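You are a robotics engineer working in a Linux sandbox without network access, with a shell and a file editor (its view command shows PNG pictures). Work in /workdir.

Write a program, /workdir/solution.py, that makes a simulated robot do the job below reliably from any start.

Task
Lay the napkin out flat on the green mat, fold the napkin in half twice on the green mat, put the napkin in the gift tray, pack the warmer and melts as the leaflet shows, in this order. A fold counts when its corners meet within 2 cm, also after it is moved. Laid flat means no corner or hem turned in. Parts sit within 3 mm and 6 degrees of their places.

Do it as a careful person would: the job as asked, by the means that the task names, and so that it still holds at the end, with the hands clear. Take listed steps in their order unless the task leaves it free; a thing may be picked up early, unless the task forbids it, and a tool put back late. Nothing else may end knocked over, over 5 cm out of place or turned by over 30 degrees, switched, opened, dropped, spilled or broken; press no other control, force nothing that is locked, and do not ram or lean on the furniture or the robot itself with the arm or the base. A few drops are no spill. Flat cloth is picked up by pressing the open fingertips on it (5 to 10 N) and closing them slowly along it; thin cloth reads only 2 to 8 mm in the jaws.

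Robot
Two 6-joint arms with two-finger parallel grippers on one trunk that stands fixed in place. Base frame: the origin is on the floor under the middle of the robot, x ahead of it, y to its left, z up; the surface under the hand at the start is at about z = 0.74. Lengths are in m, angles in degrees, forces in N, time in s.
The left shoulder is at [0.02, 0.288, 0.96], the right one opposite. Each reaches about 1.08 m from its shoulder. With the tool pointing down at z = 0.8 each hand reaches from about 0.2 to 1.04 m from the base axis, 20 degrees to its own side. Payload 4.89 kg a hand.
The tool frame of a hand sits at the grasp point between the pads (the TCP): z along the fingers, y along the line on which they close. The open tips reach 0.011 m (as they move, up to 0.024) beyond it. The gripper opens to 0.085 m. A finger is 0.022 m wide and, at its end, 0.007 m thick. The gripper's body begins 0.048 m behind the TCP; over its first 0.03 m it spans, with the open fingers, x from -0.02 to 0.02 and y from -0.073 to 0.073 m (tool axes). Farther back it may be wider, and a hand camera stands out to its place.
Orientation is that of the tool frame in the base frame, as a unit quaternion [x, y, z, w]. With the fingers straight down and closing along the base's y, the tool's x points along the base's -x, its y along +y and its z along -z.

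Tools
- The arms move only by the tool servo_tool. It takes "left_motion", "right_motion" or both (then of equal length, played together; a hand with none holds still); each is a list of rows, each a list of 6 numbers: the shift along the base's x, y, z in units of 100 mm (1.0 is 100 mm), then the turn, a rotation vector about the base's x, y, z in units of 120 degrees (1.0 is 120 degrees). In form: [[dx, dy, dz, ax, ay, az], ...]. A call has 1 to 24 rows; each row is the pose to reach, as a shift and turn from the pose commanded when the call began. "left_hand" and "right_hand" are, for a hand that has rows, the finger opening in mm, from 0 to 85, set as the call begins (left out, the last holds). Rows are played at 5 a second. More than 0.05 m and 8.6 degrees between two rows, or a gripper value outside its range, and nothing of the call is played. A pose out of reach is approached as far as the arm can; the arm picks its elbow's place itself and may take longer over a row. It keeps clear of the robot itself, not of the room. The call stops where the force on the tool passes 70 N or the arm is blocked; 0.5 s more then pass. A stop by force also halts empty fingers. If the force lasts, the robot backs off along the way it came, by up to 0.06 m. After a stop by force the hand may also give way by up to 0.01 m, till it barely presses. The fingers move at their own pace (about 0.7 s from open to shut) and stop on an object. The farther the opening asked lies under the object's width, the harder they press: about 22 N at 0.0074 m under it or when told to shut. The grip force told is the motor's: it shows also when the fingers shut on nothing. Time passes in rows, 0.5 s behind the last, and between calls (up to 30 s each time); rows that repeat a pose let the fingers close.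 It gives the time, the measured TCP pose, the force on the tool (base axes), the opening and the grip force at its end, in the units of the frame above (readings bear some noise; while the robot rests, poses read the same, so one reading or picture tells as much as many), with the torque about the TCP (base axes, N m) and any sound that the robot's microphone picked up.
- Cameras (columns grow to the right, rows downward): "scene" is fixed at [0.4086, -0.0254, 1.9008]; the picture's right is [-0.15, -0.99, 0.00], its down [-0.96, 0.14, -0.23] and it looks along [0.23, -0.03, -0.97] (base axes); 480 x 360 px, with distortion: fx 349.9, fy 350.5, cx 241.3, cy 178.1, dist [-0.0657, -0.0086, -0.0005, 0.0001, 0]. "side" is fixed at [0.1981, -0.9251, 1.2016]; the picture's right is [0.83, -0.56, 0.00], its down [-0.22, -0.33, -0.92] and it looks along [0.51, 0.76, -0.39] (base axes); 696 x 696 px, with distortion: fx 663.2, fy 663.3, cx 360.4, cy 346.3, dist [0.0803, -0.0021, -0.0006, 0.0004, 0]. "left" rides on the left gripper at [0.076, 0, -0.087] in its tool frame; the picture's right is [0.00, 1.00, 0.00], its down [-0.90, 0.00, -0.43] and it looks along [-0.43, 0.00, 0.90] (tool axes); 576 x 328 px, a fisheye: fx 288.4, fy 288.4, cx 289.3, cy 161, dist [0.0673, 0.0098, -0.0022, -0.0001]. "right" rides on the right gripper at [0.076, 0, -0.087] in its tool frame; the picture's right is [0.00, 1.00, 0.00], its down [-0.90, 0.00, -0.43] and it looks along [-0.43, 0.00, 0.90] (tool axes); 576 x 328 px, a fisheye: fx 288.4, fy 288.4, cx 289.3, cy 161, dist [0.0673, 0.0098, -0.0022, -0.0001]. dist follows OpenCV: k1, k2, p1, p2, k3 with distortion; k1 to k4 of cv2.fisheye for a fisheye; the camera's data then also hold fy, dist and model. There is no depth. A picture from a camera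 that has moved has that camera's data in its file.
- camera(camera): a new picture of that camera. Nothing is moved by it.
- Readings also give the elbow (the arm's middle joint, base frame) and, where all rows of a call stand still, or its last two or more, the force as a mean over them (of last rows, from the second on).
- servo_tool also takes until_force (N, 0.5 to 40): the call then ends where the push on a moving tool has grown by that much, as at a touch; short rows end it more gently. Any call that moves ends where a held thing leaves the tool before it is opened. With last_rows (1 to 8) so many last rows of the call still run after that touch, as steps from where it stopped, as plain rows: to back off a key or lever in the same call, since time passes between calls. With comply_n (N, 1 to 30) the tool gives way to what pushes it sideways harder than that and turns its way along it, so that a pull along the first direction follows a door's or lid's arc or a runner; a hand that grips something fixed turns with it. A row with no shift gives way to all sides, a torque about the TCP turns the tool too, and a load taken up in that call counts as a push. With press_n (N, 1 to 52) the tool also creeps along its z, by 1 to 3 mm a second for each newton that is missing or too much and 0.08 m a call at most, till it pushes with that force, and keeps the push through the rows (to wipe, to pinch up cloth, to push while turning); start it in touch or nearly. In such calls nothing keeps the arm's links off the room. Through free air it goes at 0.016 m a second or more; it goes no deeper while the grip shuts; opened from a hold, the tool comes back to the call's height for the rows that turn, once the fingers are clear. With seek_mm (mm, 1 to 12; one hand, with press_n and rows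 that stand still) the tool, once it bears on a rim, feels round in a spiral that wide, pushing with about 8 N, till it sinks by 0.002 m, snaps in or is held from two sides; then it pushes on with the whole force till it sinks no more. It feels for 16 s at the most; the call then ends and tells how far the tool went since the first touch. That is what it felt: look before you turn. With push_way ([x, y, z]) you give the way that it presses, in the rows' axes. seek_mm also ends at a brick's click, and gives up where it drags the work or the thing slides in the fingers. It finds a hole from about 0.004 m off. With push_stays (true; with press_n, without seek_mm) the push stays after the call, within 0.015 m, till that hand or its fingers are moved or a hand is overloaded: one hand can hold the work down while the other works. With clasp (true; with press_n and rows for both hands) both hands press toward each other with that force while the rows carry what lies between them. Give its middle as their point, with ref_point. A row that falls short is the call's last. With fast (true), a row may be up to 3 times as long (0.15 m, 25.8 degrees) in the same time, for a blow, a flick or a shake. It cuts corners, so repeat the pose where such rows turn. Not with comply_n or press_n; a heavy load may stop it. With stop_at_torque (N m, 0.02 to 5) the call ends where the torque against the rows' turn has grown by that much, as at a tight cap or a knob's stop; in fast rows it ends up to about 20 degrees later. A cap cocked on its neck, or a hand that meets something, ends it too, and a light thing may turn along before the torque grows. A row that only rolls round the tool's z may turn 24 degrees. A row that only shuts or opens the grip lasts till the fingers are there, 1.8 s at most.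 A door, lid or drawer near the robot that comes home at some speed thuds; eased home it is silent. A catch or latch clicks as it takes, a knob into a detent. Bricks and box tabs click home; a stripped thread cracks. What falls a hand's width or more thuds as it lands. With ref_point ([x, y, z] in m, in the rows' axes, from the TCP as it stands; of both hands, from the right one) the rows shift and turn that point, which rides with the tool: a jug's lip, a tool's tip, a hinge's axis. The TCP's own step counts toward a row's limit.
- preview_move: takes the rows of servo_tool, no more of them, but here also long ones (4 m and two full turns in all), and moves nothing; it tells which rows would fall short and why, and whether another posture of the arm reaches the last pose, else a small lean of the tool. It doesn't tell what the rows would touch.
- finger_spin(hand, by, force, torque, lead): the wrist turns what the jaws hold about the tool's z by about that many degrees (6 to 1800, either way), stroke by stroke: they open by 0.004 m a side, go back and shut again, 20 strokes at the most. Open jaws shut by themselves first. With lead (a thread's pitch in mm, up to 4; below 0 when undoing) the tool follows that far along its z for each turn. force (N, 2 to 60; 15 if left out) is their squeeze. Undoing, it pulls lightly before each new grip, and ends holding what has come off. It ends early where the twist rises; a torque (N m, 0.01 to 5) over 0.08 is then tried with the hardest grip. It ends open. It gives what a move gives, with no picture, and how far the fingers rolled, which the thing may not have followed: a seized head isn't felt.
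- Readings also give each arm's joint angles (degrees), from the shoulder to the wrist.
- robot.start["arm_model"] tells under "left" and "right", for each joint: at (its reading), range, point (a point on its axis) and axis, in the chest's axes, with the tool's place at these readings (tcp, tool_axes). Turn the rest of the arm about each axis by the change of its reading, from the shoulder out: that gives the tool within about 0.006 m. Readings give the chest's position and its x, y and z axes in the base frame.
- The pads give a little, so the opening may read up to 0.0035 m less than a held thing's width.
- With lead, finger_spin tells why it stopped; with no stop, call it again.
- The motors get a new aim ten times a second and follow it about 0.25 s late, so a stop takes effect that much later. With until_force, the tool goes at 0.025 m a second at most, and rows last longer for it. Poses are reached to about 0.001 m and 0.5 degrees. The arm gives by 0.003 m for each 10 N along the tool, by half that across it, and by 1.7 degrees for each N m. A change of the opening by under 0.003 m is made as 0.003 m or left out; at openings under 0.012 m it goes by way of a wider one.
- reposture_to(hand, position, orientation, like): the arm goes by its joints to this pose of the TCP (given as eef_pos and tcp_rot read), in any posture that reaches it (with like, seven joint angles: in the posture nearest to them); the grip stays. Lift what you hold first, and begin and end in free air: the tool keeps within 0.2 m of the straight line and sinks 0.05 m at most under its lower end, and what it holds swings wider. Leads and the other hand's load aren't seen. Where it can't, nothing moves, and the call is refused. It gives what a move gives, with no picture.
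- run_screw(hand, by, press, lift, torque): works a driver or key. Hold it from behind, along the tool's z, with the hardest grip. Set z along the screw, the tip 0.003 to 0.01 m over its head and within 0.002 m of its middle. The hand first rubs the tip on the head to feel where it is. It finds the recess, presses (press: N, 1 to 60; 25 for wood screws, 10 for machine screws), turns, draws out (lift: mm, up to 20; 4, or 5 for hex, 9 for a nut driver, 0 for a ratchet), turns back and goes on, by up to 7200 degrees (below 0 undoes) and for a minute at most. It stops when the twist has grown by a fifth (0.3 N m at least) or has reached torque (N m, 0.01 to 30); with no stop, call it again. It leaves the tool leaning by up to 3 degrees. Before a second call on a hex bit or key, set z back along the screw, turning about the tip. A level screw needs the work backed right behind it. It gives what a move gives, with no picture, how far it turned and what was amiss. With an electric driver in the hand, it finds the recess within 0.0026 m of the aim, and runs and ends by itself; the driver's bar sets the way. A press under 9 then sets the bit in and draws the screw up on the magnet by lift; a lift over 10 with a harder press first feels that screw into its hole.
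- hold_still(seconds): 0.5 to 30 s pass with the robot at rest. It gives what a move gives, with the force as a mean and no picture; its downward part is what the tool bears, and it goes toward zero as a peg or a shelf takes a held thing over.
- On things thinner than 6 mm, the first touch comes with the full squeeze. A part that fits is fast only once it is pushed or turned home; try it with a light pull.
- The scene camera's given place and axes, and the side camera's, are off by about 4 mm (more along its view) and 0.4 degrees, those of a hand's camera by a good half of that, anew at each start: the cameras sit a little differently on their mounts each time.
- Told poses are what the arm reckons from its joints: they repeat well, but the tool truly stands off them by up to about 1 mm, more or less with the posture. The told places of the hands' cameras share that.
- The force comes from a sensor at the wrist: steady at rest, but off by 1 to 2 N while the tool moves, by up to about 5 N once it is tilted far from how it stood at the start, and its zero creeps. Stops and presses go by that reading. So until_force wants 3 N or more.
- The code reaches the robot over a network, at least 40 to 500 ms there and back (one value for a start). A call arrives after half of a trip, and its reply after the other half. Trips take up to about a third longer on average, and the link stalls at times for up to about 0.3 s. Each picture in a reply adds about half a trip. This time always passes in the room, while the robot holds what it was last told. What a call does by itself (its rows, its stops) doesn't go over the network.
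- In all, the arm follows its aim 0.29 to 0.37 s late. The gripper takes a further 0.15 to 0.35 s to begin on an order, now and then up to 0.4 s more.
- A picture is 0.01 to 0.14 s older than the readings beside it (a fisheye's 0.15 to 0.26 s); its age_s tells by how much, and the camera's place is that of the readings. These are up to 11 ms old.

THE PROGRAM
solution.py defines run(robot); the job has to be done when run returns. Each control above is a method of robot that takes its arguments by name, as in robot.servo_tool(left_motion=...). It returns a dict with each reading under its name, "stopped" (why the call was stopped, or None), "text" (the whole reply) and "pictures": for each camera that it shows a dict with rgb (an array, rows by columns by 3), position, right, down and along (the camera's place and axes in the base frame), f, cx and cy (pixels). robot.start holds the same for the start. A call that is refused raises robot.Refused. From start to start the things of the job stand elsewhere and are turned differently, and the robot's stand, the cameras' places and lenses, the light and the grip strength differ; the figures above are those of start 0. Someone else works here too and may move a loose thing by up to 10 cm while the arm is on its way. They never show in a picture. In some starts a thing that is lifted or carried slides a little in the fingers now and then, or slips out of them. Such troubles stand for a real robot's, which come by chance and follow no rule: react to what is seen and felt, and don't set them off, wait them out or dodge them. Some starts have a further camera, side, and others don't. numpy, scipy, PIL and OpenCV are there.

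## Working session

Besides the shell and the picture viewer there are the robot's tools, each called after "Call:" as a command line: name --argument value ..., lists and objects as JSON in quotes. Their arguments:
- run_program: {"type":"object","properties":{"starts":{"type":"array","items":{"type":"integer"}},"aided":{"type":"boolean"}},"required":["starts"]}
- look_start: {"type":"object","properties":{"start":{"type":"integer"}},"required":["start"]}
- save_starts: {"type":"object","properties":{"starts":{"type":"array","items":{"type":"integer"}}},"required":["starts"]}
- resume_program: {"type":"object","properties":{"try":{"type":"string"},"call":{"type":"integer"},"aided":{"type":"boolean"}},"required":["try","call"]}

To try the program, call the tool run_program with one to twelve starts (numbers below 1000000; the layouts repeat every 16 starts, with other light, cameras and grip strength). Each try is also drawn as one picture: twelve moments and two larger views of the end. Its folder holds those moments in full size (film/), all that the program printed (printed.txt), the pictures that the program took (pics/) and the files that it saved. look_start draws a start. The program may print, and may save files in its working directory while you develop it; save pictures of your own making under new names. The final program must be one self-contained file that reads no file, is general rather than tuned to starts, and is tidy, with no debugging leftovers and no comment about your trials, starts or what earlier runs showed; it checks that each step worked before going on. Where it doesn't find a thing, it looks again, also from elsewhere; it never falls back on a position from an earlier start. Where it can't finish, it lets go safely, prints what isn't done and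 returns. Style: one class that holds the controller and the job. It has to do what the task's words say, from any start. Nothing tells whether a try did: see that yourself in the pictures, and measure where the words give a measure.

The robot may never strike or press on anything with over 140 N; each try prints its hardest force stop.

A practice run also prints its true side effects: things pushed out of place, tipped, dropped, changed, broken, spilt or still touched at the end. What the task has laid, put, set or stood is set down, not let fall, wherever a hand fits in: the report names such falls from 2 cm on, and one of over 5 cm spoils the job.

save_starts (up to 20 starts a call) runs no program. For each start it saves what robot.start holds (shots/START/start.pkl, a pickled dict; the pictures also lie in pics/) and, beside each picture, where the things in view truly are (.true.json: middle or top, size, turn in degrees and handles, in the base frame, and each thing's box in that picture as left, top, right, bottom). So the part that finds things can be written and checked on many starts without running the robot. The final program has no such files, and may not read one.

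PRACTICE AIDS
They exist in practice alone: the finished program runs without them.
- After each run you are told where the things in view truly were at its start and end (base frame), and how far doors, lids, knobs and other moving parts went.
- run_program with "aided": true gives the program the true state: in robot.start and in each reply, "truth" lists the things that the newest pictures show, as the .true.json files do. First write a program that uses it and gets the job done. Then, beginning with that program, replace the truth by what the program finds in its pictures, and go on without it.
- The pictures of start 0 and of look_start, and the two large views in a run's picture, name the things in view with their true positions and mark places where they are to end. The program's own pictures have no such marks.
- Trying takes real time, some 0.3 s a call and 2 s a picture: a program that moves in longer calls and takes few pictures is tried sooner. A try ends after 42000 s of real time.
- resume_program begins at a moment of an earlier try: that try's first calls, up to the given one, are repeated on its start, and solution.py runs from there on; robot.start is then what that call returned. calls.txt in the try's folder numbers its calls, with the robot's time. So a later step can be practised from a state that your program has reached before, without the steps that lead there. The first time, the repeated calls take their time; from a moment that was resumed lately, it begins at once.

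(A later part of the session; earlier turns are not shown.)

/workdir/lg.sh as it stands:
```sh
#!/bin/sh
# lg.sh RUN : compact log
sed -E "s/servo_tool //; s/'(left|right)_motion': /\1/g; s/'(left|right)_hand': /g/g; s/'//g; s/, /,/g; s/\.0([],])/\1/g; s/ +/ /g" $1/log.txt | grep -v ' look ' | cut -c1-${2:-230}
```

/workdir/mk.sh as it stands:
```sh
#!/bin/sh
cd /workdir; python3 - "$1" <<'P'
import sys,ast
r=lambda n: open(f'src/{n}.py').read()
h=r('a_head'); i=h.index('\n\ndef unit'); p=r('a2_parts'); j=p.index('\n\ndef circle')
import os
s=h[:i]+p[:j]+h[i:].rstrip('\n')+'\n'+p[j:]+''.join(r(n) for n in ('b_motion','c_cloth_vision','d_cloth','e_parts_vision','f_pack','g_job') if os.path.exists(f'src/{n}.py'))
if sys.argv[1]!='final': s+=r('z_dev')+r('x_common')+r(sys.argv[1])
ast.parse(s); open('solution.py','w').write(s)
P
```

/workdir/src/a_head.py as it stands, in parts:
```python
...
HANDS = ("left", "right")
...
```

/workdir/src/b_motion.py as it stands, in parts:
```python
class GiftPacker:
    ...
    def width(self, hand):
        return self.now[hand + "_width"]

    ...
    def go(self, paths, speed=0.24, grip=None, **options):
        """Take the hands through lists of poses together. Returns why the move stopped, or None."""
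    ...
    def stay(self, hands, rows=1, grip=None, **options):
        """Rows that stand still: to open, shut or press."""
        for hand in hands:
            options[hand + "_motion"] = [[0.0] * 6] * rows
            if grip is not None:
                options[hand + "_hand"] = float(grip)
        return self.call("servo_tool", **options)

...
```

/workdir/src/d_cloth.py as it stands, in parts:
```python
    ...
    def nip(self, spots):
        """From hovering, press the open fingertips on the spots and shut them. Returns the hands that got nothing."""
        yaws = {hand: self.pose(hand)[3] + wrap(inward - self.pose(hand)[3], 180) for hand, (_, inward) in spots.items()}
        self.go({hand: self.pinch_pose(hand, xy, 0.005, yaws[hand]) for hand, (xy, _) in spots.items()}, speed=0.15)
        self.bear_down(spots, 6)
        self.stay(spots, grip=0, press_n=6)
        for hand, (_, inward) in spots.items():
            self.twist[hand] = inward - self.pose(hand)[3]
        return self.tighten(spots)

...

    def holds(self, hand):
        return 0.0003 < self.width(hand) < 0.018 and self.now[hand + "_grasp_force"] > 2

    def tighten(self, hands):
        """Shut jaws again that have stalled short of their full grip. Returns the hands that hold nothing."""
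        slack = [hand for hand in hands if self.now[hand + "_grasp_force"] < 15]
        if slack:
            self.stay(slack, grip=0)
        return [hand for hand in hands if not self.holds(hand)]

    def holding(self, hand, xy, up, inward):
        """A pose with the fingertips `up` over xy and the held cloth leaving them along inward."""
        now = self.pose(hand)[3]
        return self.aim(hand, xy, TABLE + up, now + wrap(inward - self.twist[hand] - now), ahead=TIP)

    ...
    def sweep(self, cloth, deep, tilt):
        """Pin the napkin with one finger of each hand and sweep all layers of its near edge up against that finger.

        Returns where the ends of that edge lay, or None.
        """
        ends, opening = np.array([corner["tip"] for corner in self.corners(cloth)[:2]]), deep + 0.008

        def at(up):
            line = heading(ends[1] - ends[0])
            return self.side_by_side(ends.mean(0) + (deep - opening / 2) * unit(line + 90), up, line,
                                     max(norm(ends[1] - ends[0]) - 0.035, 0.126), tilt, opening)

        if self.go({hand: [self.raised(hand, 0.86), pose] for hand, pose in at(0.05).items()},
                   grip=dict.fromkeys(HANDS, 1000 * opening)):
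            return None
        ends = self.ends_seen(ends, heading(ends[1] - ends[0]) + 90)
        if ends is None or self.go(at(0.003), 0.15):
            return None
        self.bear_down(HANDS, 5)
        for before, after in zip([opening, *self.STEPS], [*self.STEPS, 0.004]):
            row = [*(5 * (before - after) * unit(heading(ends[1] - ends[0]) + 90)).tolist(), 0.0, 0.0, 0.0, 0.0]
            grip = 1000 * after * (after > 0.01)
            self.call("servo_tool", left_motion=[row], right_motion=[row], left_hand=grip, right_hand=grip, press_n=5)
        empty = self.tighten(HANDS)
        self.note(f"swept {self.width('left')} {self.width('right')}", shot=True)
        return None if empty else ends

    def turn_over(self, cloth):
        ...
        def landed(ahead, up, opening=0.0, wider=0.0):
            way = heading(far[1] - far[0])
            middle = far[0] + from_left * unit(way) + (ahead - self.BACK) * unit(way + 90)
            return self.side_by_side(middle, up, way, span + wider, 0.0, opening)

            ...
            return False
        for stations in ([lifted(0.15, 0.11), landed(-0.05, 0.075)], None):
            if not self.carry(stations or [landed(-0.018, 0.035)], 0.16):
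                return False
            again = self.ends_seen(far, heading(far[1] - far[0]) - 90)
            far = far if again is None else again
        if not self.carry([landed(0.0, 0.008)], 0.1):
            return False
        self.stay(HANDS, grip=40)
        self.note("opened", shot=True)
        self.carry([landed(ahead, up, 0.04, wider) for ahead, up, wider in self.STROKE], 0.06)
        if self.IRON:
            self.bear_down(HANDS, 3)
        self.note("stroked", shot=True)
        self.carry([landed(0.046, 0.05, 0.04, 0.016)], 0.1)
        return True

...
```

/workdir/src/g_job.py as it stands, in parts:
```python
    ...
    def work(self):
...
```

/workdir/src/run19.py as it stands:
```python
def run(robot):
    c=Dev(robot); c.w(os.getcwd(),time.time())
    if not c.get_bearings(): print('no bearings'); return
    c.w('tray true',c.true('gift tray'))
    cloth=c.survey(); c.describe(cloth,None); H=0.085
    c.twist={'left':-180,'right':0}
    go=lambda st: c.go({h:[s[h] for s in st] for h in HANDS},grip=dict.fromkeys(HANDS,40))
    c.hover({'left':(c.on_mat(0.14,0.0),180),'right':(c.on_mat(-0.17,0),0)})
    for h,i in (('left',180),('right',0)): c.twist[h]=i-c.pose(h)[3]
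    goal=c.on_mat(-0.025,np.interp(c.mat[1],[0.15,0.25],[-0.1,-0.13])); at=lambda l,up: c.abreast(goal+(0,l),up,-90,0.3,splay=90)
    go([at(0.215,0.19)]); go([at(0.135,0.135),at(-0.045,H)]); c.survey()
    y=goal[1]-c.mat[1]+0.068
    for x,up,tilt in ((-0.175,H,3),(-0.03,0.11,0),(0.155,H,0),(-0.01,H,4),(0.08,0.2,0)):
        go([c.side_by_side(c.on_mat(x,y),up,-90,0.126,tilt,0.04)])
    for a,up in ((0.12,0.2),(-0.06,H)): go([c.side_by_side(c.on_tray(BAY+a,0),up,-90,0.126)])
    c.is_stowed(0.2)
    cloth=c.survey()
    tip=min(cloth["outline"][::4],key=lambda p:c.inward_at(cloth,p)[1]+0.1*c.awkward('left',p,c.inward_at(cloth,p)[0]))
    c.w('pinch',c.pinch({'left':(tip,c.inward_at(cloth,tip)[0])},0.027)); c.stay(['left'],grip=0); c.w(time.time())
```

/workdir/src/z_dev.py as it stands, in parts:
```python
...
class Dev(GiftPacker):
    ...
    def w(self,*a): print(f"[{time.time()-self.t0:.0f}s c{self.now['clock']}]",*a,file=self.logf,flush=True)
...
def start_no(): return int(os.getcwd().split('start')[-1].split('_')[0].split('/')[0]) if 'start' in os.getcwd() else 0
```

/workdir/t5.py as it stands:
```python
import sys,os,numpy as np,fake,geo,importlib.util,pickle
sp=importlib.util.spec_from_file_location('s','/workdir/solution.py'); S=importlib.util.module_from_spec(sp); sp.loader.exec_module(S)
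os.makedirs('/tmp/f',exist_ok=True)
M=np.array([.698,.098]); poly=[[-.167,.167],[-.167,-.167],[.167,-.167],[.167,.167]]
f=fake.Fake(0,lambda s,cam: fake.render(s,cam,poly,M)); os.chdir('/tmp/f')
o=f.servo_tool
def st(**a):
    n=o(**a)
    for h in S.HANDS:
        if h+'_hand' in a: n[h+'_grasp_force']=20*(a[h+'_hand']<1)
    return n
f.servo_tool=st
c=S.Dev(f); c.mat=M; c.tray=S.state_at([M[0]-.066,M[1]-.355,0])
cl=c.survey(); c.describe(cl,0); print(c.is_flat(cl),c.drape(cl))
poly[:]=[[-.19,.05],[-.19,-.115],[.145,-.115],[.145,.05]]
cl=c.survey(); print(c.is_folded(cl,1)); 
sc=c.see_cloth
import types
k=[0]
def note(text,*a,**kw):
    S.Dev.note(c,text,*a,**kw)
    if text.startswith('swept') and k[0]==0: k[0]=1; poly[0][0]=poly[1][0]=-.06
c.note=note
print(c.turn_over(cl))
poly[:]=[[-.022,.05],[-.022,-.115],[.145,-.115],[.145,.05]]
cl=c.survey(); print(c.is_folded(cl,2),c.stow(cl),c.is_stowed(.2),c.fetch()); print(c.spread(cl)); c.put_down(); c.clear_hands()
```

```bash
cd /workdir && cat > sub.py <<'E'
def sub(p,*pairs):
    s=open(p).read()
    for a,b in pairs:
        assert a in s,(p,a)
        s=s.replace(a,b)
    open(p,'w').write(s)
def between(p,a,b,new):
    s=open(p).read(); i=s.index(a); j=s.index(b,i) if b else len(s)
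    open(p,'w').write(s[:i]+new+s[j:])
E
python3 - <<'E'
from sub import *
p='src/d_cloth.py'
between(p,"    def holds(","    def holding(",'''    def holds(self, hand, force=1.5):
        return 0.0003 < self.width(hand) < 0.018 and self.now[hand + "_grasp_force"] > force

    def empty(self, hands):
        return [hand for hand in hands if not self.holds(hand, 2.6)]

''')
sub(p,("self.tighten(","self.empty("),
("""        self.stay(spots, grip=0, press_n=6)
""","""        if self.TWO_STEP:
            self.stay(spots, grip=13, press_n=6)
            self.stay(spots, grip=0)
        else:
            self.stay(spots, grip=0, press_n=6)
"""),
("""left_hand=grip, right_hand=grip, press_n=5)""","""left_hand=grip, right_hand=grip,
                      **({"press_n": 5} if grip or not self.STEPS else {}))"""),
("""        self.stay(HANDS, grip=40)
""","""        self.go(landed(0.0, 0.008, 0.04), grip=dict.fromkeys(HANDS, 40))
"""))
open('src/run20.py','w').write('''def run(robot):
    c=Dev(robot); c.fits=[]; j=start_no()
    c.TWO_STEP=j%2==1; c.STEPS=[0.033,0.023,0.013] if j//2%2 else []
    if j//4%2: c.STROKE=[(0.015,0.011,0.0),(0.03,0.007,0.01),(0.046,0.006,0.016)]; c.BACK=0.042; c.IRON=False
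    c.w('VAR two',c.TWO_STEP,'steps',c.STEPS,'iron',c.IRON)
    try: c.work()
    except TimeoutError: print('cap')
''')
E
./mk.sh run20 && sed -i 's/^c=S.Dev(f);/c=S.Dev(f); c.TWO_STEP=True; c.STEPS=[0.033,0.023,0.013];/' t5.py && python3 t5.py && ./lg.sh /tmp/f 170 | grep -A6 'N4 '
```

```text
True True
True
True
True True False True
False
[1s c28.2] N4 ends [[-189.5,47],[-189.5,-112],[-189.5,50],[-189.5,-115]] TRUE open 0.22 top 0.798 [[-127,0,4],[-82,-125,1],[-72,-80,58],[84,-99,1]]
[1s c29.5] {left3,right3} |l [0.5213,0.1305,0.7668][-90,3,0] F[0,0,0] w0.044 g0 |r [0.5213,0.0005,0.7668][90,3,-0] F[0,0,0] w0.044 g0
[1s c30.8] {press_n: 5,left3,right3} |l [0.5213,0.1305,0.7668][-90,3,0] F[0,0,5] w0.044 g0 |r [0.5213,0.0005,0.7668][90,3,-0] F[0,0,5] w0.044 g0
[1s c31.7] {left1,right1,g33,g33,press_n: 5} |l [0.5268,0.1305,0.7668][-90,3,0] F[0,0,5] w0.033 g0 |r [0.5268,0.0005,0.7668][90,3,-0] F[0,0,5] w0.033 g0
[1s c32.6] {left1,right1,g23,g23,press_n: 5} |l [0.5318,0.1305,0.7668][-90,3,0] F[0,0,5] w0.023 g0 |r [0.5318,0.0005,0.7668][90,3,-0] F[0,0,5] w0.023 g0
[1s c33.5] {left1,right1,g13,g13,press_n: 5} |l [0.5368,0.1305,0.7668][-90,3,0] F[0,0,5] w0.013 g0 |r [0.5368,0.0005,0.7668][90,3,-0] F[0,0,5] w0.013 g0
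[1s c34.4] {left1,right1,g0,g0.0} |l [0.5413,0.1305,0.7668][-90,3,0] F[0,0,0] w0.002 g20 |r [0.5413,0.0005,0.7668][90,3,-0] F[0,0,0] w0.002 g20
```

Call:
run_program --starts '[32,33,34,35,36,37,38,39,40,43,45,46]' --aided true

```text
start 32: the program ran to its end; ended at 444 s after 235 calls; force stops 0; side effects: none; picture: runs/033_start32/film.png
truly, at the start (base frame, m): napkin middle [0.656, 0.025, 0.761], its own corners [[0.571, 0.098, 0.744], [0.616, -0.027, 0.741], [0.626, 0.018, 0.798], [0.782, -0.001, 0.741]], 22% lying open; green mat top [0.698, 0.098, 0.74], turned -90.0 degrees; gift tray top [0.585, -0.257, 0.758], turned -90.0 degrees; beeswax tealight middle [0.576, -0.491, 0.764], turned 82.0 degrees; melt warmer middle [0.647, -0.421, 0.781], turned 72.0 degrees; warmer dish middle [0.765, -0.538, 0.762], turned 105.0 degrees; pink wax melt middle [0.69, -0.522, 0.762], turned -168.0 degrees; green wax melt middle [0.548, -0.424, 0.762], turned -122.0 degrees; orange wax melt middle [0.72, -0.461, 0.762], turned 161.0 degrees; purple wax melt middle [0.635, -0.543, 0.762], turned 88.0 degrees; red wax melt middle [0.494, -0.531, 0.762], turned -80.0 degrees; gift tray middle [0.632, -0.257, 0.765], turned -90.0 degrees; gift board middle [0.636, -0.372, 0.746], turned -90.0 degrees; gift leaflet middle [0.97, -0.304, 0.873], turned -92.0 degrees
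truly, at the end (base frame, m): napkin middle [0.591, -0.262, 0.762], its own corners [[0.665, -0.186, 0.777], [0.674, -0.182, 0.759], [0.686, -0.198, 0.759], [0.641, -0.183, 0.77]], 26% lying open; green mat top [0.698, 0.098, 0.74], turned -90.0 degrees; gift tray top [0.585, -0.257, 0.758], turned -90.0 degrees; beeswax tealight middle [0.672, -0.338, 0.778], turned 170.0 degrees; melt warmer middle [0.647, -0.421, 0.781], turned 72.0 degrees; warmer dish middle [0.765, -0.538, 0.762], turned 105.0 degrees; pink wax melt middle [0.69, -0.522, 0.762], turned -168.0 degrees; green wax melt middle [0.548, -0.424, 0.762], turned -122.0 degrees; orange wax melt middle [0.72, -0.461, 0.762], turned 161.0 degrees; purple wax melt middle [0.635, -0.543, 0.762], turned 88.0 degrees; red wax melt middle [0.494, -0.531, 0.762], turned -80.0 degrees; gift board middle [0.636, -0.372, 0.746], turned -90.0 degrees; gift tray middle [0.632, -0.257, 0.765], turned -90.0 degrees
Not done: the tealight, the warmer, the dish, the red melt, the purple melt, the orange melt, the green melt, the pink melt

start 33: the program ran to its end; ended at 566 s after 303 calls; force stops 0; side effects: gift napkin is still touched; picture: runs/033_start33/film.png
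truly, at the start (base frame, m): napkin middle [0.806, 0.08, 0.762], its own corners [[0.712, 0.128, 0.741], [0.775, 0.023, 0.741], [0.767, 0.045, 0.778], [0.95, 0.137, 0.741]], 23% lying open; green mat top [0.798, 0.148, 0.74], turned -90.0 degrees; gift tray top [0.685, -0.207, 0.758], turned -90.0 degrees; beeswax tealight middle [0.639, -0.377, 0.764], turned -90.0 degrees; melt warmer middle [0.819, -0.397, 0.781], turned -90.0 degrees; warmer dish middle [0.833, -0.477, 0.762], turned -19.0 degrees; pink wax melt middle [0.881, -0.359, 0.762], turned -54.0 degrees; green wax melt middle [0.729, -0.372, 0.762], turned -90.0 degrees; orange wax melt middle [0.659, -0.512, 0.762], turned -90.0 degrees; purple wax melt middle [0.691, -0.423, 0.762], turned -18.0 degrees; red wax melt middle [0.569, -0.381, 0.762], turned 104.0 degrees; gift board middle [0.736, -0.322, 0.746], turned -90.0 degrees; gift tray middle [0.732, -0.207, 0.765], turned -90.0 degrees; gift leaflet middle [1.047, -0.3, 0.873], turned -86.0 degrees
truly, at the end (base frame, m): napkin middle [0.757, 0.147, 0.743], its own corners [[0.618, 0.315, 0.76], [0.602, 0.012, 0.752], [0.891, -0.041, 0.746], [0.928, 0.281, 0.741]], 86% lying open; green mat top [0.798, 0.148, 0.74], turned -90.0 degrees; gift tray top [0.685, -0.207, 0.758], turned -90.0 degrees; beeswax tealight middle [0.639, -0.377, 0.764], turned -90.0 degrees; melt warmer middle [0.819, -0.397, 0.781], turned -90.0 degrees; warmer dish middle [0.833, -0.477, 0.762], turned -19.0 degrees; pink wax melt middle [0.881, -0.359, 0.762], turned -54.0 degrees; green wax melt middle [0.729, -0.372, 0.762], turned -90.0 degrees; orange wax melt middle [0.659, -0.512, 0.762], turned -90.0 degrees; purple wax melt middle [0.691, -0.423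, 0.762], turned -18.0 degrees; red wax melt middle [0.569, -0.381, 0.762], turned 104.0 degrees; gift tray middle [0.732, -0.207, 0.765], turned -90.0 degrees; gift board middle [0.736, -0.322, 0.746], turned -90.0 degrees
cap

start 34: the program ran to its end; ended at 601 s after 255 calls; force stops 0; side effects: gift napkin is still touched; picture: runs/033_start34/film.png
truly, at the start (base frame, m): napkin middle [0.761, 0.14, 0.761], its own corners [[0.679, 0.171, 0.745], [0.72, 0.074, 0.741], [0.725, 0.112, 0.758], [0.794, 0.217, 0.764]], 20% lying open; green mat top [0.748, 0.148, 0.74], turned -90.0 degrees; gift tray top [0.635, -0.207, 0.758], turned -90.0 degrees; beeswax tealight middle [0.589, -0.36, 0.764], turned 40.0 degrees; melt warmer middle [0.769, -0.397, 0.781], turned -90.0 degrees; warmer dish middle [0.769, -0.497, 0.762], turned -90.0 degrees; pink wax melt middle [0.615, -0.508, 0.762], turned -89.0 degrees; green wax melt middle [0.832, -0.412, 0.762], turned 6.0 degrees; orange wax melt middle [0.605, -0.455, 0.762], turned 112.0 degrees; purple wax melt middle [0.646, -0.381, 0.762], turned -4.0 degrees; red wax melt middle [0.568, -0.589, 0.755], turned -4.0 degrees; gift board middle [0.686, -0.322, 0.746], turned -90.0 degrees; gift tray middle [0.682, -0.207, 0.765], turned -90.0 degrees
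truly, at the end (base frame, m): napkin middle [0.729, 0.14, 0.742], its own corners [[0.89, 0.31, 0.748], [0.897, -0.007, 0.741], [0.581, -0.04, 0.741], [0.573, 0.283, 0.756]], 91% lying open; green mat top [0.748, 0.148, 0.74], turned -90.0 degrees; gift tray top [0.635, -0.207, 0.758], turned -90.0 degrees; beeswax tealight middle [0.589, -0.36, 0.764], turned 40.0 degrees; melt warmer middle [0.769, -0.397, 0.781], turned -90.0 degrees; warmer dish middle [0.769, -0.497, 0.762], turned -90.0 degrees; pink wax melt middle [0.615, -0.508, 0.762], turned -89.0 degrees; green wax melt middle [0.832, -0.412, 0.762], turned 6.0 degrees; orange wax melt middle [0.605, -0.455, 0.762], turned 112.0 degrees; purple wax melt middle [0.646, -0.381, 0.762], turned -4.0 degrees; red wax melt middle [0.568, -0.589, 0.755], turned -4.0 degrees; gift tray middle [0.682, -0.207, 0.765], turned -90.0 degrees; gift board middle [0.686, -0.322, 0.746], turned -90.0 degrees
cap

start 35: the program ran to its end; ended at 554 s after 263 calls; force stops 0; side effects: gift napkin is still touched; picture: runs/033_start35/film.png
truly, at the start (base frame, m): napkin middle [0.622, 0.118, 0.765], its own corners [[0.561, 0.192, 0.753], [0.588, 0.094, 0.741], [0.559, 0.118, 0.771], [0.707, 0.107, 0.779]], 17% lying open; green mat top [0.648, 0.098, 0.74], turned -90.0 degrees; gift tray top [0.535, -0.257, 0.758], turned -90.0 degrees; beeswax tealight middle [0.502, -0.446, 0.764], turned -140.0 degrees; melt warmer middle [0.709, -0.466, 0.781], turned 17.0 degrees; warmer dish middle [0.624, -0.527, 0.762], turned -170.0 degrees; pink wax melt middle [0.557, -0.549, 0.762], turned -90.0 degrees; green wax melt middle [0.639, -0.448, 0.762], turned -47.0 degrees; orange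 wax melt middle [0.536, -0.502, 0.762], turned 97.0 degrees; purple wax melt middle [0.575, -0.406, 0.762], turned 141.0 degrees; red wax melt middle [0.449, -0.53, 0.762], turned -137.0 degrees; gift board middle [0.586, -0.372, 0.746], turned -90.0 degrees; gift tray middle [0.582, -0.257, 0.765], turned -90.0 degrees
truly, at the end (base frame, m): napkin middle [0.542, 0.077, 1.017], its own corners [[0.526, -0.023, 0.966], [0.558, 0.023, 0.935], [0.551, 0.313, 1.061], [0.57, 0.016, 1.002]], 15% lying open; green mat top [0.648, 0.098, 0.74], turned -90.0 degrees; gift tray top [0.535, -0.257, 0.758], turned -90.0 degrees; beeswax tealight middle [0.502, -0.446, 0.764], turned -140.0 degrees; melt warmer middle [0.709, -0.466, 0.781], turned 17.0 degrees; warmer dish middle [0.624, -0.527, 0.762], turned -170.0 degrees; pink wax melt middle [0.557, -0.549, 0.762], turned -90.0 degrees; green wax melt middle [0.639, -0.448, 0.762], turned -47.0 degrees; orange wax melt middle [0.536, -0.502, 0.762], turned 97.0 degrees; purple wax melt middle [0.575, -0.406, 0.762], turned 141.0 degrees; red wax melt middle [0.449, -0.53, 0.762], turned -137.0 degrees; gift tray middle [0.582, -0.257, 0.765], turned -90.0 degrees
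cap

start 36: the program ran to its end; ended at 594 s after 318 calls; force stops 0; side effects: gift napkin is still touched; picture: runs/033_start36/film.png
truly, at the start (base frame, m): napkin middle [0.788, 0.305, 0.762], its own corners [[0.717, 0.354, 0.748], [0.738, 0.261, 0.741], [0.724, 0.298, 0.748], [0.841, 0.342, 0.781]], 18% lying open; green mat top [0.748, 0.298, 0.74], turned -90.0 degrees; gift tray top [0.635, -0.057, 0.758], turned -90.0 degrees; beeswax tealight middle [0.588, -0.227, 0.764], turned -90.0 degrees; melt warmer middle [0.811, -0.226, 0.781], turned -159.0 degrees; warmer dish middle [0.769, -0.347, 0.762], turned -90.0 degrees; pink wax melt middle [0.679, -0.362, 0.762], turned -90.0 degrees; green wax melt middle [0.737, -0.232, 0.762], turned 13.0 degrees; orange wax melt middle [0.651, -0.298, 0.762], turned 160.0 degrees; purple wax melt middle [0.702, -0.305, 0.762], turned -172.0 degrees; red wax melt middle [0.532, -0.409, 0.762], turned 41.0 degrees; gift tray middle [0.682, -0.057, 0.765], turned -90.0 degrees; gift board middle [0.686, -0.172, 0.746], turned -90.0 degrees
truly, at the end (base frame, m): napkin middle [0.722, 0.381, 0.855], its own corners [[0.563, 0.373, 0.776], [0.878, 0.374, 0.78], [0.889, 0.383, 0.775], [0.557, 0.387, 0.781]], 9% lying open; green mat top [0.748, 0.298, 0.74], turned -90.0 degrees; gift tray top [0.635, -0.057, 0.758], turned -90.0 degrees; beeswax tealight middle [0.589, -0.227, 0.764], turned -90.0 degrees; melt warmer middle [0.811, -0.226, 0.781], turned -159.0 degrees; warmer dish middle [0.769, -0.347, 0.762], turned -90.0 degrees; pink wax melt middle [0.679, -0.362, 0.762], turned -90.0 degrees; green wax melt middle [0.737, -0.232, 0.762], turned 12.0 degrees;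 orange wax melt middle [0.651, -0.298, 0.762], turned 159.0 degrees; purple wax melt middle [0.702, -0.305, 0.762], turned -173.0 degrees; red wax melt middle [0.532, -0.409, 0.762], turned 41.0 degrees
cap

start 37: the program ran to its end; ended at 595 s after 264 calls; force stops 0; side effects: gift napkin is still touched; picture: runs/033_start37/film.png
truly, at the start (base frame, m): napkin middle [0.742, 0.258, 0.763], its own corners [[0.655, 0.305, 0.742], [0.71, 0.212, 0.741], [0.683, 0.242, 0.76], [0.885, 0.238, 0.741]], 21% lying open; green mat top [0.798, 0.248, 0.74], turned -90.0 degrees; gift tray top [0.685, -0.107, 0.758], turned -90.0 degrees; beeswax tealight middle [0.639, -0.277, 0.764], turned -90.0 degrees; melt warmer middle [0.804, -0.285, 0.781], turned 77.0 degrees; warmer dish middle [0.87, -0.397, 0.762], turned -110.0 degrees; pink wax melt middle [0.728, -0.265, 0.762], turned -11.0 degrees; green wax melt middle [0.657, -0.376, 0.762], turned -68.0 degrees; orange wax melt middle [0.888, -0.315, 0.762], turned -149.0 degrees; purple wax melt middle [0.716, -0.315, 0.762], turned -23.0 degrees; red wax melt middle [0.624, -0.474, 0.756], turned 122.0 degrees; gift board middle [0.736, -0.222, 0.746], turned -90.0 degrees; gift tray middle [0.732, -0.107, 0.765], turned -90.0 degrees
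truly, at the end (base frame, m): napkin middle [0.846, 0.293, 0.748], its own corners [[0.767, 0.325, 0.741], [1.039, 0.386, 0.77], [0.801, 0.229, 0.741], [0.67, 0.179, 0.743]], 45% lying open; green mat top [0.798, 0.248, 0.74], turned -90.0 degrees; gift tray top [0.685, -0.107, 0.758], turned -90.0 degrees; beeswax tealight middle [0.639, -0.277, 0.764], turned -90.0 degrees; melt warmer middle [0.804, -0.285, 0.781], turned 77.0 degrees; warmer dish middle [0.87, -0.397, 0.762], turned -110.0 degrees; pink wax melt middle [0.728, -0.265, 0.762], turned -11.0 degrees; green wax melt middle [0.657, -0.376, 0.762], turned -68.0 degrees; orange wax melt middle [0.888, -0.315, 0.762], turned -149.0 degrees; purple wax melt middle [0.716, -0.315, 0.762], turned -23.0 degrees; red wax melt middle [0.624, -0.474, 0.756], turned 122.0 degrees; gift tray middle [0.732, -0.107, 0.765], turned -90.0 degrees; gift board middle [0.736, -0.222, 0.746], turned -90.0 degrees
cap

start 38: the program ran to its end; ended at 556 s after 295 calls; force stops 0; side effects: gift napkin is still touched; picture: runs/033_start38/film.png
truly, at the start (base frame, m): napkin middle [0.755, 0.252, 0.764], its own corners [[0.656, 0.276, 0.741], [0.73, 0.193, 0.741], [0.729, 0.228, 0.793], [0.885, 0.302, 0.742]], 22% lying open; green mat top [0.748, 0.298, 0.74], turned -90.0 degrees; gift tray top [0.635, -0.057, 0.758], turned -90.0 degrees; beeswax tealight middle [0.588, -0.227, 0.764], turned -90.0 degrees; melt warmer middle [0.787, -0.236, 0.781], turned 34.0 degrees; warmer dish middle [0.8, -0.36, 0.762], turned -44.0 degrees; pink wax melt middle [0.679, -0.362, 0.762], turned -90.0 degrees; green wax melt middle [0.679, -0.222, 0.762], turned -90.0 degrees; orange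 wax melt middle [0.605, -0.279, 0.762], turned 71.0 degrees; purple wax melt middle [0.679, -0.292, 0.762], turned -90.0 degrees; red wax melt middle [0.654, -0.439, 0.755], turned 4.0 degrees; gift board middle [0.686, -0.172, 0.746], turned -90.0 degrees; gift tray middle [0.682, -0.057, 0.765], turned -90.0 degrees
truly, at the end (base frame, m): napkin middle [0.71, 0.295, 0.744], its own corners [[0.865, 0.119, 0.744], [0.547, 0.15, 0.755], [0.555, 0.453, 0.755], [0.835, 0.427, 0.741]], 85% lying open; green mat top [0.748, 0.298, 0.74], turned -90.0 degrees; gift tray top [0.635, -0.057, 0.758], turned -90.0 degrees; beeswax tealight middle [0.589, -0.227, 0.764], turned -90.0 degrees; melt warmer middle [0.787, -0.236, 0.781], turned 34.0 degrees; warmer dish middle [0.8, -0.36, 0.762], turned -44.0 degrees; pink wax melt middle [0.678, -0.362, 0.762], turned -90.0 degrees; green wax melt middle [0.679, -0.222, 0.762], turned -90.0 degrees; orange wax melt middle [0.605, -0.279, 0.762], turned 71.0 degrees; purple wax melt middle [0.679, -0.292, 0.762], turned -90.0 degrees; red wax melt middle [0.654, -0.439, 0.755], turned 4.0 degrees; gift tray middle [0.682, -0.057, 0.765], turned -90.0 degrees; gift board middle [0.686, -0.172, 0.746], turned -90.0 degrees
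cap

start 39: the program ran to its end; ended at 569 s after 251 calls; force stops 0; side effects: none; picture: runs/033_start39/film.png
truly, at the start (base frame, m): napkin middle [0.651, 0.195, 0.762], its own corners [[0.554, 0.209, 0.753], [0.63, 0.126, 0.741], [0.599, 0.167, 0.77], [0.681, 0.287, 0.742]], 19% lying open; green mat top [0.698, 0.148, 0.74], turned -90.0 degrees; gift tray top [0.585, -0.207, 0.758], turned -90.0 degrees; beeswax tealight middle [0.539, -0.363, 0.764], turned -86.0 degrees; melt warmer middle [0.755, -0.407, 0.781], turned -123.0 degrees; warmer dish middle [0.719, -0.497, 0.762], turned -90.0 degrees; pink wax melt middle [0.655, -0.426, 0.762], turned -83.0 degrees; green wax melt middle [0.598, -0.374, 0.762], turned 23.0 degrees; orange wax melt middle [0.559, -0.512, 0.762], turned -90.0 degrees; purple wax melt middle [0.592, -0.44, 0.762], turned -55.0 degrees; red wax melt middle [0.482, -0.431, 0.762], turned 47.0 degrees; gift board middle [0.636, -0.322, 0.746], turned -90.0 degrees; gift tray middle [0.632, -0.207, 0.765], turned -90.0 degrees; gift leaflet middle [0.928, -0.344, 0.873], turned -91.0 degrees
truly, at the end (base frame, m): napkin middle [0.665, 0.115, 0.742], its own corners [[0.834, 0.189, 0.746], [0.501, 0.193, 0.741], [0.496, 0.198, 0.746], [0.823, 0.192, 0.754]], 50% lying open; green mat top [0.698, 0.148, 0.74], turned -90.0 degrees; gift tray top [0.585, -0.207, 0.758], turned -90.0 degrees; beeswax tealight middle [0.539, -0.363, 0.764], turned -86.0 degrees; melt warmer middle [0.755, -0.407, 0.781], turned -123.0 degrees; warmer dish middle [0.719, -0.497, 0.762], turned -90.0 degrees; pink wax melt middle [0.655, -0.426, 0.762], turned -83.0 degrees; green wax melt middle [0.598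, -0.374, 0.762], turned 23.0 degrees; orange wax melt middle [0.559, -0.512, 0.762], turned -90.0 degrees; purple wax melt middle [0.592, -0.44, 0.762], turned -55.0 degrees; red wax melt middle [0.482, -0.431, 0.762], turned 47.0 degrees; gift board middle [0.636, -0.322, 0.746], turned -90.0 degrees; gift tray middle [0.632, -0.207, 0.765], turned -90.0 degrees; gift leaflet middle [0.928, -0.344, 0.873], turned -91.0 degrees
cap

start 40: the program ran to its end; ended at 743 s after 439 calls; force stops 0; side effects: none; picture: runs/033_start40/film.png
truly, at the start (base frame, m): napkin middle [0.666, 0.094, 0.764], its own corners [[0.575, 0.089, 0.742], [0.624, -0.003, 0.741], [0.619, 0.026, 0.744], [0.714, 0.221, 0.754]], 21% lying open; green mat top [0.648, 0.148, 0.74], turned -90.0 degrees; gift tray top [0.535, -0.207, 0.758], turned -90.0 degrees; beeswax tealight middle [0.488, -0.377, 0.764], turned -90.0 degrees; melt warmer middle [0.691, -0.377, 0.781], turned -73.0 degrees; warmer dish middle [0.72, -0.478, 0.762], turned 21.0 degrees; pink wax melt middle [0.574, -0.464, 0.762], turned 95.0 degrees; green wax melt middle [0.602, -0.396, 0.762], turned -163.0 degrees; orange wax melt middle [0.509, -0.512, 0.762], turned -90.0 degrees; purple wax melt middle [0.521, -0.449, 0.762], turned 180.0 degrees; red wax melt middle [0.423, -0.405, 0.762], turned 90.0 degrees; gift tray middle [0.582, -0.207, 0.765], turned -90.0 degrees; gift board middle [0.586, -0.322, 0.746], turned -90.0 degrees
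truly, at the end (base frame, m): napkin middle [0.537, -0.203, 0.761], its own corners [[0.63, -0.134, 0.76], [0.614, -0.12, 0.763], [0.6, -0.118, 0.767], [0.586, -0.119, 0.763]], 26% lying open; green mat top [0.648, 0.148, 0.74], turned -90.0 degrees; gift tray top [0.535, -0.207, 0.758], turned -90.0 degrees; beeswax tealight middle [0.687, -0.153, 0.77], turned -90.0 degrees; melt warmer middle [0.686, -0.151, 0.794], turned -73.0 degrees; warmer dish middle [0.686, -0.15, 0.826], turned 20.0 degrees; pink wax melt middle [0.661, -0.228, 0.775], turned 120.0 degrees; green wax melt middle [0.661, -0.28, 0.775], turned -163.0 degrees; orange wax melt middle [0.713, -0.228, 0.775], turned -74.0 degrees; purple wax melt middle [0.712, -0.279, 0.775], turned 180.0 degrees; red wax melt middle [0.686, -0.15, 0.836], turned 90.0 degrees; gift board middle [0.586, -0.322, 0.746], turned -90.0 degrees; gift tray middle [0.582, -0.207, 0.765], turned -90.0 degrees
The gift tray is packed.

start 43: the program ran to its end; ended at 549 s after 285 calls; force stops 0; side effects: gift napkin is still touched; picture: runs/033_start43/film.png
truly, at the start (base frame, m): napkin middle [0.716, 0.135, 0.76], its own corners [[0.609, 0.141, 0.744], [0.667, 0.072, 0.741], [0.692, 0.065, 0.757], [0.815, 0.228, 0.757]], 25% lying open; green mat top [0.748, 0.148, 0.74], turned -90.0 degrees; gift tray top [0.635, -0.207, 0.758], turned -90.0 degrees; beeswax tealight middle [0.635, -0.355, 0.764], turned -84.0 degrees; melt warmer middle [0.769, -0.397, 0.781], turned -90.0 degrees; warmer dish middle [0.75, -0.494, 0.762], turned 36.0 degrees; pink wax melt middle [0.679, -0.512, 0.762], turned -90.0 degrees; green wax melt middle [0.834, -0.436, 0.762], turned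 -124.0 degrees; orange wax melt middle [0.598, -0.448, 0.762], turned -60.0 degrees; purple wax melt middle [0.676, -0.42, 0.762], turned 25.0 degrees; red wax melt middle [0.53, -0.396, 0.762], turned -110.0 degrees; gift board middle [0.686, -0.322, 0.746], turned -90.0 degrees; gift tray middle [0.682, -0.207, 0.765], turned -90.0 degrees
truly, at the end (base frame, m): napkin middle [0.721, 0.134, 0.743], its own corners [[0.57, -0.045, 0.741], [0.56, 0.285, 0.753], [0.88, 0.307, 0.744], [0.874, -0.007, 0.756]], 86% lying open; green mat top [0.748, 0.148, 0.74], turned -90.0 degrees; gift tray top [0.635, -0.207, 0.758], turned -90.0 degrees; beeswax tealight middle [0.635, -0.355, 0.764], turned -84.0 degrees; melt warmer middle [0.769, -0.397, 0.781], turned -90.0 degrees; warmer dish middle [0.75, -0.494, 0.762], turned 36.0 degrees; pink wax melt middle [0.679, -0.512, 0.762], turned -90.0 degrees; green wax melt middle [0.834, -0.436, 0.762], turned -124.0 degrees; orange wax melt middle [0.598, -0.448, 0.762], turned -60.0 degrees; purple wax melt middle [0.676, -0.42, 0.762], turned 25.0 degrees; red wax melt middle [0.53, -0.396, 0.762], turned -110.0 degrees; gift tray middle [0.682, -0.207, 0.765], turned -90.0 degrees; gift leaflet middle [1.086, -0.244, 0.873], turned -99.0 degrees; gift board middle [0.686, -0.322, 0.746], turned -90.0 degrees
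cap

start 45: the program ran to its end; ended at 576 s after 342 calls; force stops 0; side effects: gift napkin is still touched; picture: runs/033_start45/film.png
truly, at the start (base frame, m): napkin middle [0.689, 0.273, 0.763], its own corners [[0.604, 0.328, 0.741], [0.645, 0.228, 0.741], [0.636, 0.258, 0.799], [0.771, 0.376, 0.746]], 20% lying open; green mat top [0.648, 0.248, 0.74], turned -90.0 degrees; gift tray top [0.535, -0.107, 0.758], turned -90.0 degrees; beeswax tealight middle [0.488, -0.277, 0.764], turned -90.0 degrees; melt warmer middle [0.703, -0.271, 0.781], turned -6.0 degrees; warmer dish middle [0.703, -0.367, 0.762], turned -3.0 degrees; pink wax melt middle [0.567, -0.411, 0.762], turned -168.0 degrees; green wax melt middle [0.577, -0.257, 0.762], turned 31.0 degrees; orange wax melt middle [0.529, -0.353, 0.762], turned 114.0 degrees; purple wax melt middle [0.589, -0.332, 0.762], turned -41.0 degrees; red wax melt middle [0.43, -0.429, 0.762], turned -139.0 degrees; gift board middle [0.586, -0.222, 0.746], turned -90.0 degrees; gift tray middle [0.582, -0.107, 0.765], turned -90.0 degrees; gift leaflet middle [0.916, -0.214, 0.873], turned -89.0 degrees
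truly, at the end (base frame, m): napkin middle [0.627, 0.238, 0.742], its own corners [[0.473, 0.077, 0.764], [0.788, 0.075, 0.741], [0.793, 0.405, 0.746], [0.469, 0.384, 0.75]], 91% lying open; green mat top [0.648, 0.248, 0.74], turned -90.0 degrees; gift tray top [0.534, -0.107, 0.758], turned -90.0 degrees; beeswax tealight middle [0.488, -0.277, 0.764], turned -90.0 degrees; melt warmer middle [0.703, -0.271, 0.781], turned -6.0 degrees; warmer dish middle [0.703, -0.367, 0.762], turned -3.0 degrees; pink wax melt middle [0.567, -0.411, 0.762], turned -168.0 degrees; green wax melt middle [0.577, -0.257, 0.762], turned 31.0 degrees; orange wax melt middle [0.529, -0.353, 0.762], turned 114.0 degrees; purple wax melt middle [0.589, -0.332, 0.762], turned -40.0 degrees; red wax melt middle [0.43, -0.429, 0.762], turned -139.0 degrees; gift tray middle [0.582, -0.107, 0.765], turned -90.0 degrees; gift board middle [0.586, -0.222, 0.746], turned -90.0 degrees; gift leaflet middle [0.916, -0.214, 0.873], turned -89.0 degrees
cap

start 46: the program ran to its end; ended at 555 s after 314 calls; force stops 0; side effects: gift napkin is still touched; picture: runs/033_start46/film.png
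truly, at the start (base frame, m): napkin middle [0.635, 0.229, 0.765], its own corners [[0.542, 0.234, 0.741], [0.607, 0.173, 0.741], [0.592, 0.174, 0.741], [0.672, 0.349, 0.753]], 17% lying open; green mat top [0.698, 0.248, 0.74], turned -90.0 degrees; gift tray top [0.585, -0.107, 0.758], turned -90.0 degrees; beeswax tealight middle [0.538, -0.277, 0.764], turned -90.0 degrees; melt warmer middle [0.708, -0.28, 0.781], turned 44.0 degrees; warmer dish middle [0.719, -0.397, 0.762], turned -90.0 degrees; pink wax melt middle [0.629, -0.412, 0.762], turned -90.0 degrees; green wax melt middle [0.61, -0.288, 0.762], turned 123.0 degrees; orange wax melt middle [0.559, -0.412, 0.762], turned -90.0 degrees; purple wax melt middle [0.629, -0.342, 0.762], turned -90.0 degrees; red wax melt middle [0.492, -0.46, 0.762], turned 130.0 degrees; gift tray middle [0.632, -0.107, 0.765], turned -90.0 degrees; gift board middle [0.636, -0.222, 0.746], turned -90.0 degrees
truly, at the end (base frame, m): napkin middle [0.798, 0.304, 0.748], its own corners [[0.892, 0.429, 0.741], [0.89, 0.332, 0.742], [0.671, 0.17, 0.748], [0.69, 0.208, 0.74]], 31% lying open; green mat top [0.698, 0.248, 0.74], turned -90.0 degrees; gift tray top [0.585, -0.107, 0.758], turned -90.0 degrees; beeswax tealight middle [0.539, -0.277, 0.764], turned -90.0 degrees; melt warmer middle [0.708, -0.28, 0.781], turned 44.0 degrees; warmer dish middle [0.719, -0.397, 0.762], turned -90.0 degrees; pink wax melt middle [0.629, -0.412, 0.762], turned -90.0 degrees; green wax melt middle [0.61, -0.288, 0.762], turned 123.0 degrees; orange wax melt middle [0.559, -0.412, 0.762], turned -90.0 degrees; purple wax melt middle [0.629, -0.342, 0.762], turned -90.0 degrees; red wax melt middle [0.492, -0.46, 0.762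], turned 130.0 degrees; gift board middle [0.636, -0.222, 0.746], turned -90.0 degrees; gift tray middle [0.632, -0.107, 0.765], turned -90.0 degrees
cap
```

```bash
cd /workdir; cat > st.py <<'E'
import re,glob,sys,numpy as np,ast
for d in sorted(glob.glob(sys.argv[1]+'_start*')):
    print('==',d); out=[]
    for l in open(d+'/log.txt'):
        m=re.match(r'\[\d+s c([\d.]+)\] (N\d+|VAR|SHORT|hem|\s+TEXT) ?(.*)',l)
        if not m: continue
        t,k,r=m.groups(); t=int(float(t))
        if k=='VAR': out.append(r); continue
        if k=='hem': out.append('hem'+r[0]); continue
        if 'TEXT' in k:
            if 'left the' in r or 'force' in r or 'block' in r: out.append('!!'+r[15:60])
            continue
        if k=='SHORT': continue
        w=r.split()
        if w[0]=='SEEN': out.append(f'\n  {t} {k} S{w[1]}'+(' '+' '.join(w[2:6]) if w[1]=='None' else ''))
        elif w[0]=='trail': out.append(w[1])
        elif w[0] in('corner',): out.append(w[1])
        elif w[0] in ('abandon','lifted','opened','stroked','hang','tips','ends'): out.append(w[0])
        elif w[0]=='swept': out.append(f'swept({float(w[1])*1000:.1f},{float(w[2])*1000:.1f})')
        elif w[0].startswith('stowed'): out.append(r[:34])
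    print(' '.join(out))
E
python3 st.py runs/033
```

```text
== runs/033_start32
two False steps [] iron True 
  53 N1 SNone 5.1 2.9 5.7 6.7 L=0.319 L=0.335 L=0.384 L=0.446 d=0.297 hang 
  254 N12 S0 tips hang 
  282 N15 S1 ends swept(2.0,2.0) lifted ends ends opened stroked 
  318 N23 S2 ends swept(9.3,8.7) hang stowed [171. 178.] 0.101  TRUE ope !!11 (right hand): the held thing left the tool
== runs/033_start33
two True steps [] iron True 
  48 N1 SNone 0.8 5.8 2.1 2.2 L=0.344 L=0.434 d=0.292 hang 
  184 N8 SNone 1.3 1.0 0.7 0.6 hem1 hang 
  217 N10 S0 tips hang 
  249 N13 S1 ends swept(7.5,3.1) lifted ends ends opened stroked 
  279 N21 S2 ends swept(9.6,2.9) hang stowed [188. 219.] 0.141  TRUE ope !!16 (right hand): the force on the tool change 
  345 N26 SNone 2.4 6.4 5.7 4.5 L=0.304 L=0.384 L=0.429 d=0.291 hang 
  529 N35 SNone 1.0 0.5 0.5 0.3 hem0
== runs/033_start34
two False steps [0.033, 0.023, 0.013] iron True 
  62 N1 SNone 4.8 5.6 1.9 5.2 L=0.406 d=0.280 hang 
  163 N6 SNone 0.8 0.4 0.5 1.2 hem1 hang 
  211 N8 SNone 0.3 0.3 0.6 1.4 hem0 abandon 
  224 N10 SNone 0.4 0.3 0.7 1.5 hem0 abandon 
  237 N12 SNone 0.2 0.3 0.6 1.5 hem0 abandon 
  250 N14 SNone 0.4 0.3 0.7 1.5 hem1 hang 
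  294 N16 SNone 0.4 0.2 0.5 0.7 L=0.431 d=0.285 hang 
  388 N21 SNone 0.9 0.4 0.1 0.8 hem1 !!15 (right hand): the held thing left the tool abandon 
  431 N23 SNone 0.3 2.1 4.7 4.3 L=0.421 d=0.272 hang 
  546 N28 SNone 1.1 0.4 0.4 1.1 hem1 hang 
  591 N30 SNone 1.0 0.4 0.5 0.6 hem0
== runs/033_start35
two True steps [0.033, 0.023, 0.013] iron True 
  54 N1 SNone 3.4 2.3 1.2 2.5 L=0.286 L=0.402 d=0.279 hang 
  218 N8 S0 tips hang 
  257 N11 S1 ends swept(9.1,3.4) lifted ends ends opened stroked 
  303 N19 S2 ends swept(4.6,3.4) hang stowed [190. 205.] 0.131  TRUE ope !!16 (right hand): the force on the tool change 
  390 N24 SNone 0.9 1.7 5.7 5.0 L=0.370 L=0.434 d=0.354 abandon 
  506 N31 SNone 5.6 4.2 2.4 5.6 L=0.418
== runs/033_start36
two False steps [] iron False 
  48 N1 SNone 7.1 1.3 6.7 4.3 L=0.351 L=0.405 d=0.301 hang 
  162 N8 SNone 0.5 0.4 1.0 0.3 hem0 hang 
  190 N10 S0 tips hang 
  217 N13 S1 ends swept(6.0,7.6) lifted ends ends opened stroked 
  244 N21 S2 ends swept(6.0,2.8) hang stowed [187. 210.] 0.108  TRUE ope !!15 (right hand): the force on the tool change !!16 (right hand): the force on the tool change !!24 (right hand): the arm was blocked; the com 
  343 N26 SNone 6.0 6.7 3.3 5.4 L=0.319 L=0.324 L=0.337 L=0.425 d=0.302 hang 
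  545 N37 SNone 1.2 0.9 0.4 0.2 hem1 hang 
  577 N39 S0 tips hang
== runs/033_start37
two True steps [] iron False 
  52 N1 SNone 3.4 4.9 1.8 1.6 L=0.388 L=0.424 d=0.295 hang 
  187 N8 SNone 0.8 0.3 0.4 0.1 hem1 hang 
  223 N10 S0 tips !!1 (left hand): the arm was blocked (arm near  hang abandon 
  258 N14 SNone 4.5 5.7 6.3 3.9 L=0.351 L=0.330 L=0.327 L=0.453 d=0.300 hang 
  473 N25 S0 tips !!1 (left hand): the arm was blocked (arm near  hang abandon 
  509 N29 SNone 3.6 2.2 6.7 3.8 L=0.346 L=0.415
== runs/033_start38
two False steps [0.033, 0.023, 0.013] iron False 
  50 N1 SNone 2.0 8.9 2.0 2.5 L=0.340 L=0.441 d=0.280 hang 
  186 N8 S0 tips hang 
  218 N11 S1 ends swept(2.3,5.7) lifted ends ends opened stroked 
  251 N19 S2 ends swept(10.1,7.6) hang stowed [193. 202.] 0.125  TRUE ope !!16 (right hand): the force on the tool change !!23 (right hand): the arm was blocked; the com 
  329 N24 SNone 1.1 2.7 5.0 2.6 L=0.176 L=0.408 d=0.275 hang 
  453 N31 SNone 2.0 0.3 0.5 0.2 hem1 hang 
  501 N33 SNone 0.3 0.5 0.4 1.0 hem0 abandon 
  540 N35 SNone 0.1 0.2 0.3 1.5 hem0
== runs/033_start39
two True steps [0.033, 0.023, 0.013] iron False 
  58 N1 SNone 4.1 1.9 0.5 4.2 L=0.403 d=0.257 hang 
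  158 N6 SNone 1.3 0.4 0.2 2.0 hem1 !!14 (left hand): the held thing left the tool; abandon 
  212 N8 SNone 3.1 1.9 5.6 5.6 L=0.437 d=0.289 !!4 (right hand): the held thing left the tool; abandon 
  340 N13 SNone 3.5 4.9 4.3 2.9 L=0.423 d=0.282 hang 
  465 N18 SNone 1.5 0.8 0.2 0.5 hem2 hang 
  529 N20 S0 tips hang 
  568 N23 S1
== runs/033_start40
two False steps [] iron True 
  50 N1 SNone 2.1 1.0 1.7 2.3 L=0.384 L=0.401 d=0.295 hang 
  170 N8 SNone 4.5 0.2 2.6 5.6 L=0.433 d=0.282 hang 
  259 N13 SNone 1.1 0.2 0.5 1.2 hem1 hang 
  296 N15 SNone 0.2 0.2 0.3 0.6 hem0 hang 
  331 N17 S0 tips hang 
  362 N20 S1 ends swept(2.3,2.9) lifted ends ends opened stroked 
  394 N28 S2 ends swept(2.9,9.2) hang stowed [179. 171.] 0.096  TRUE ope !!12 (right hand): the force on the tool change !!12 (right hand): the force on the tool change !!11 (right hand): the force on the tool change !!12 (right hand): the force on the tool change !!12 (right hand): the force on the tool change !!12 (right hand): the force on the tool change !!12 (right hand): the force on the tool change
== runs/033_start43
two True steps [0.033, 0.023, 0.013] iron True 
  45 N1 SNone 3.8 3.6 1.6 1.8 L=0.372 L=0.407 d=0.269 hang 
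  183 N8 SNone 0.9 0.2 0.4 0.1 hem1 hang 
  240 N10 SNone 0.2 0.2 0.3 1.4 hem0 hang !!12 (right hand): the held thing left the tool abandon 
  285 N13 SNone 0.4 0.2 0.2 1.0 hem0 !!1 (right hand): the held thing left the tool; abandon 
  335 N15 SNone 5.2 5.6 4.7 5.0 L=0.370 L=0.444 abandon 
  437 N21 SNone 1.5 2.4 5.6 5.6 L=0.410 d=0.278 hang 
  522 N26 SNone 2.7 0.5 0.3 0.2 hem1 hang
== runs/033_start45
two True steps [] iron False 
  44 N1 SNone 3.9 2.5 6.1 4.3 L=0.412 d=0.270 hang 
  130 N6 SNone 0.4 0.5 0.4 2.6 hem1 abandon 
  160 N8 SNone 0.9 0.3 0.2 1.5 hem1 hang 
  194 N10 S0 tips hang 
  225 N13 S1 ends swept(2.5,2.7) lifted ends ends opened stroked 
  249 N21 S2 ends swept(2.7,2.5) hang stowed [200. 207.] 0.108  TRUE ope !!16 (right hand): the force on the tool change 
  316 N26 SNone 0.3 0.4 3.0 5.5 L=0.445 d=0.300 hang 
  421 N31 SNone 0.2 0.4 0.3 1.2 hem0 hang 
  453 N33 SNone 0.2 0.4 0.4 1.0 hem0 hang 
  483 N35 SNone 0.2 0.4 0.5 1.0 hem1 hang 
  516 N37 SNone 1.3 0.2 0.2 0.3 hem2 hang 
  553 N39 SNone 1.2 0.3 0.6 0.3 hem1
== runs/033_start46
two False steps [0.033, 0.023, 0.013] iron False 
  46 N1 SNone 4.2 10.1 1.2 1.9 L=0.412 d=0.311 hang 
  133 N6 SNone 1.4 1.6 2.2 0.1 hem0 hang 
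  165 N8 SNone 1.8 0.6 1.9 0.1 hem0 hang 
  196 N10 SNone 1.6 0.9 1.9 1.6 hem0 hang 
  230 N12 SNone 1.8 1.1 2.0 2.0 L=0.417 d=0.302 hang 
  309 N17 S0 tips hang 
  336 N20 S1 ends swept(2.8,2.4) lifted ends ends opened stroked 
  366 N28 S2 ends swept(12.0,8.8) hang stowed [210. 205.] 0.107  TRUE ope !!15 (right hand): the force on the tool change 
  438 N33 SNone 3.8 1.4 4.5 4.3 L=0.306 L=0.337 L=0.310
```

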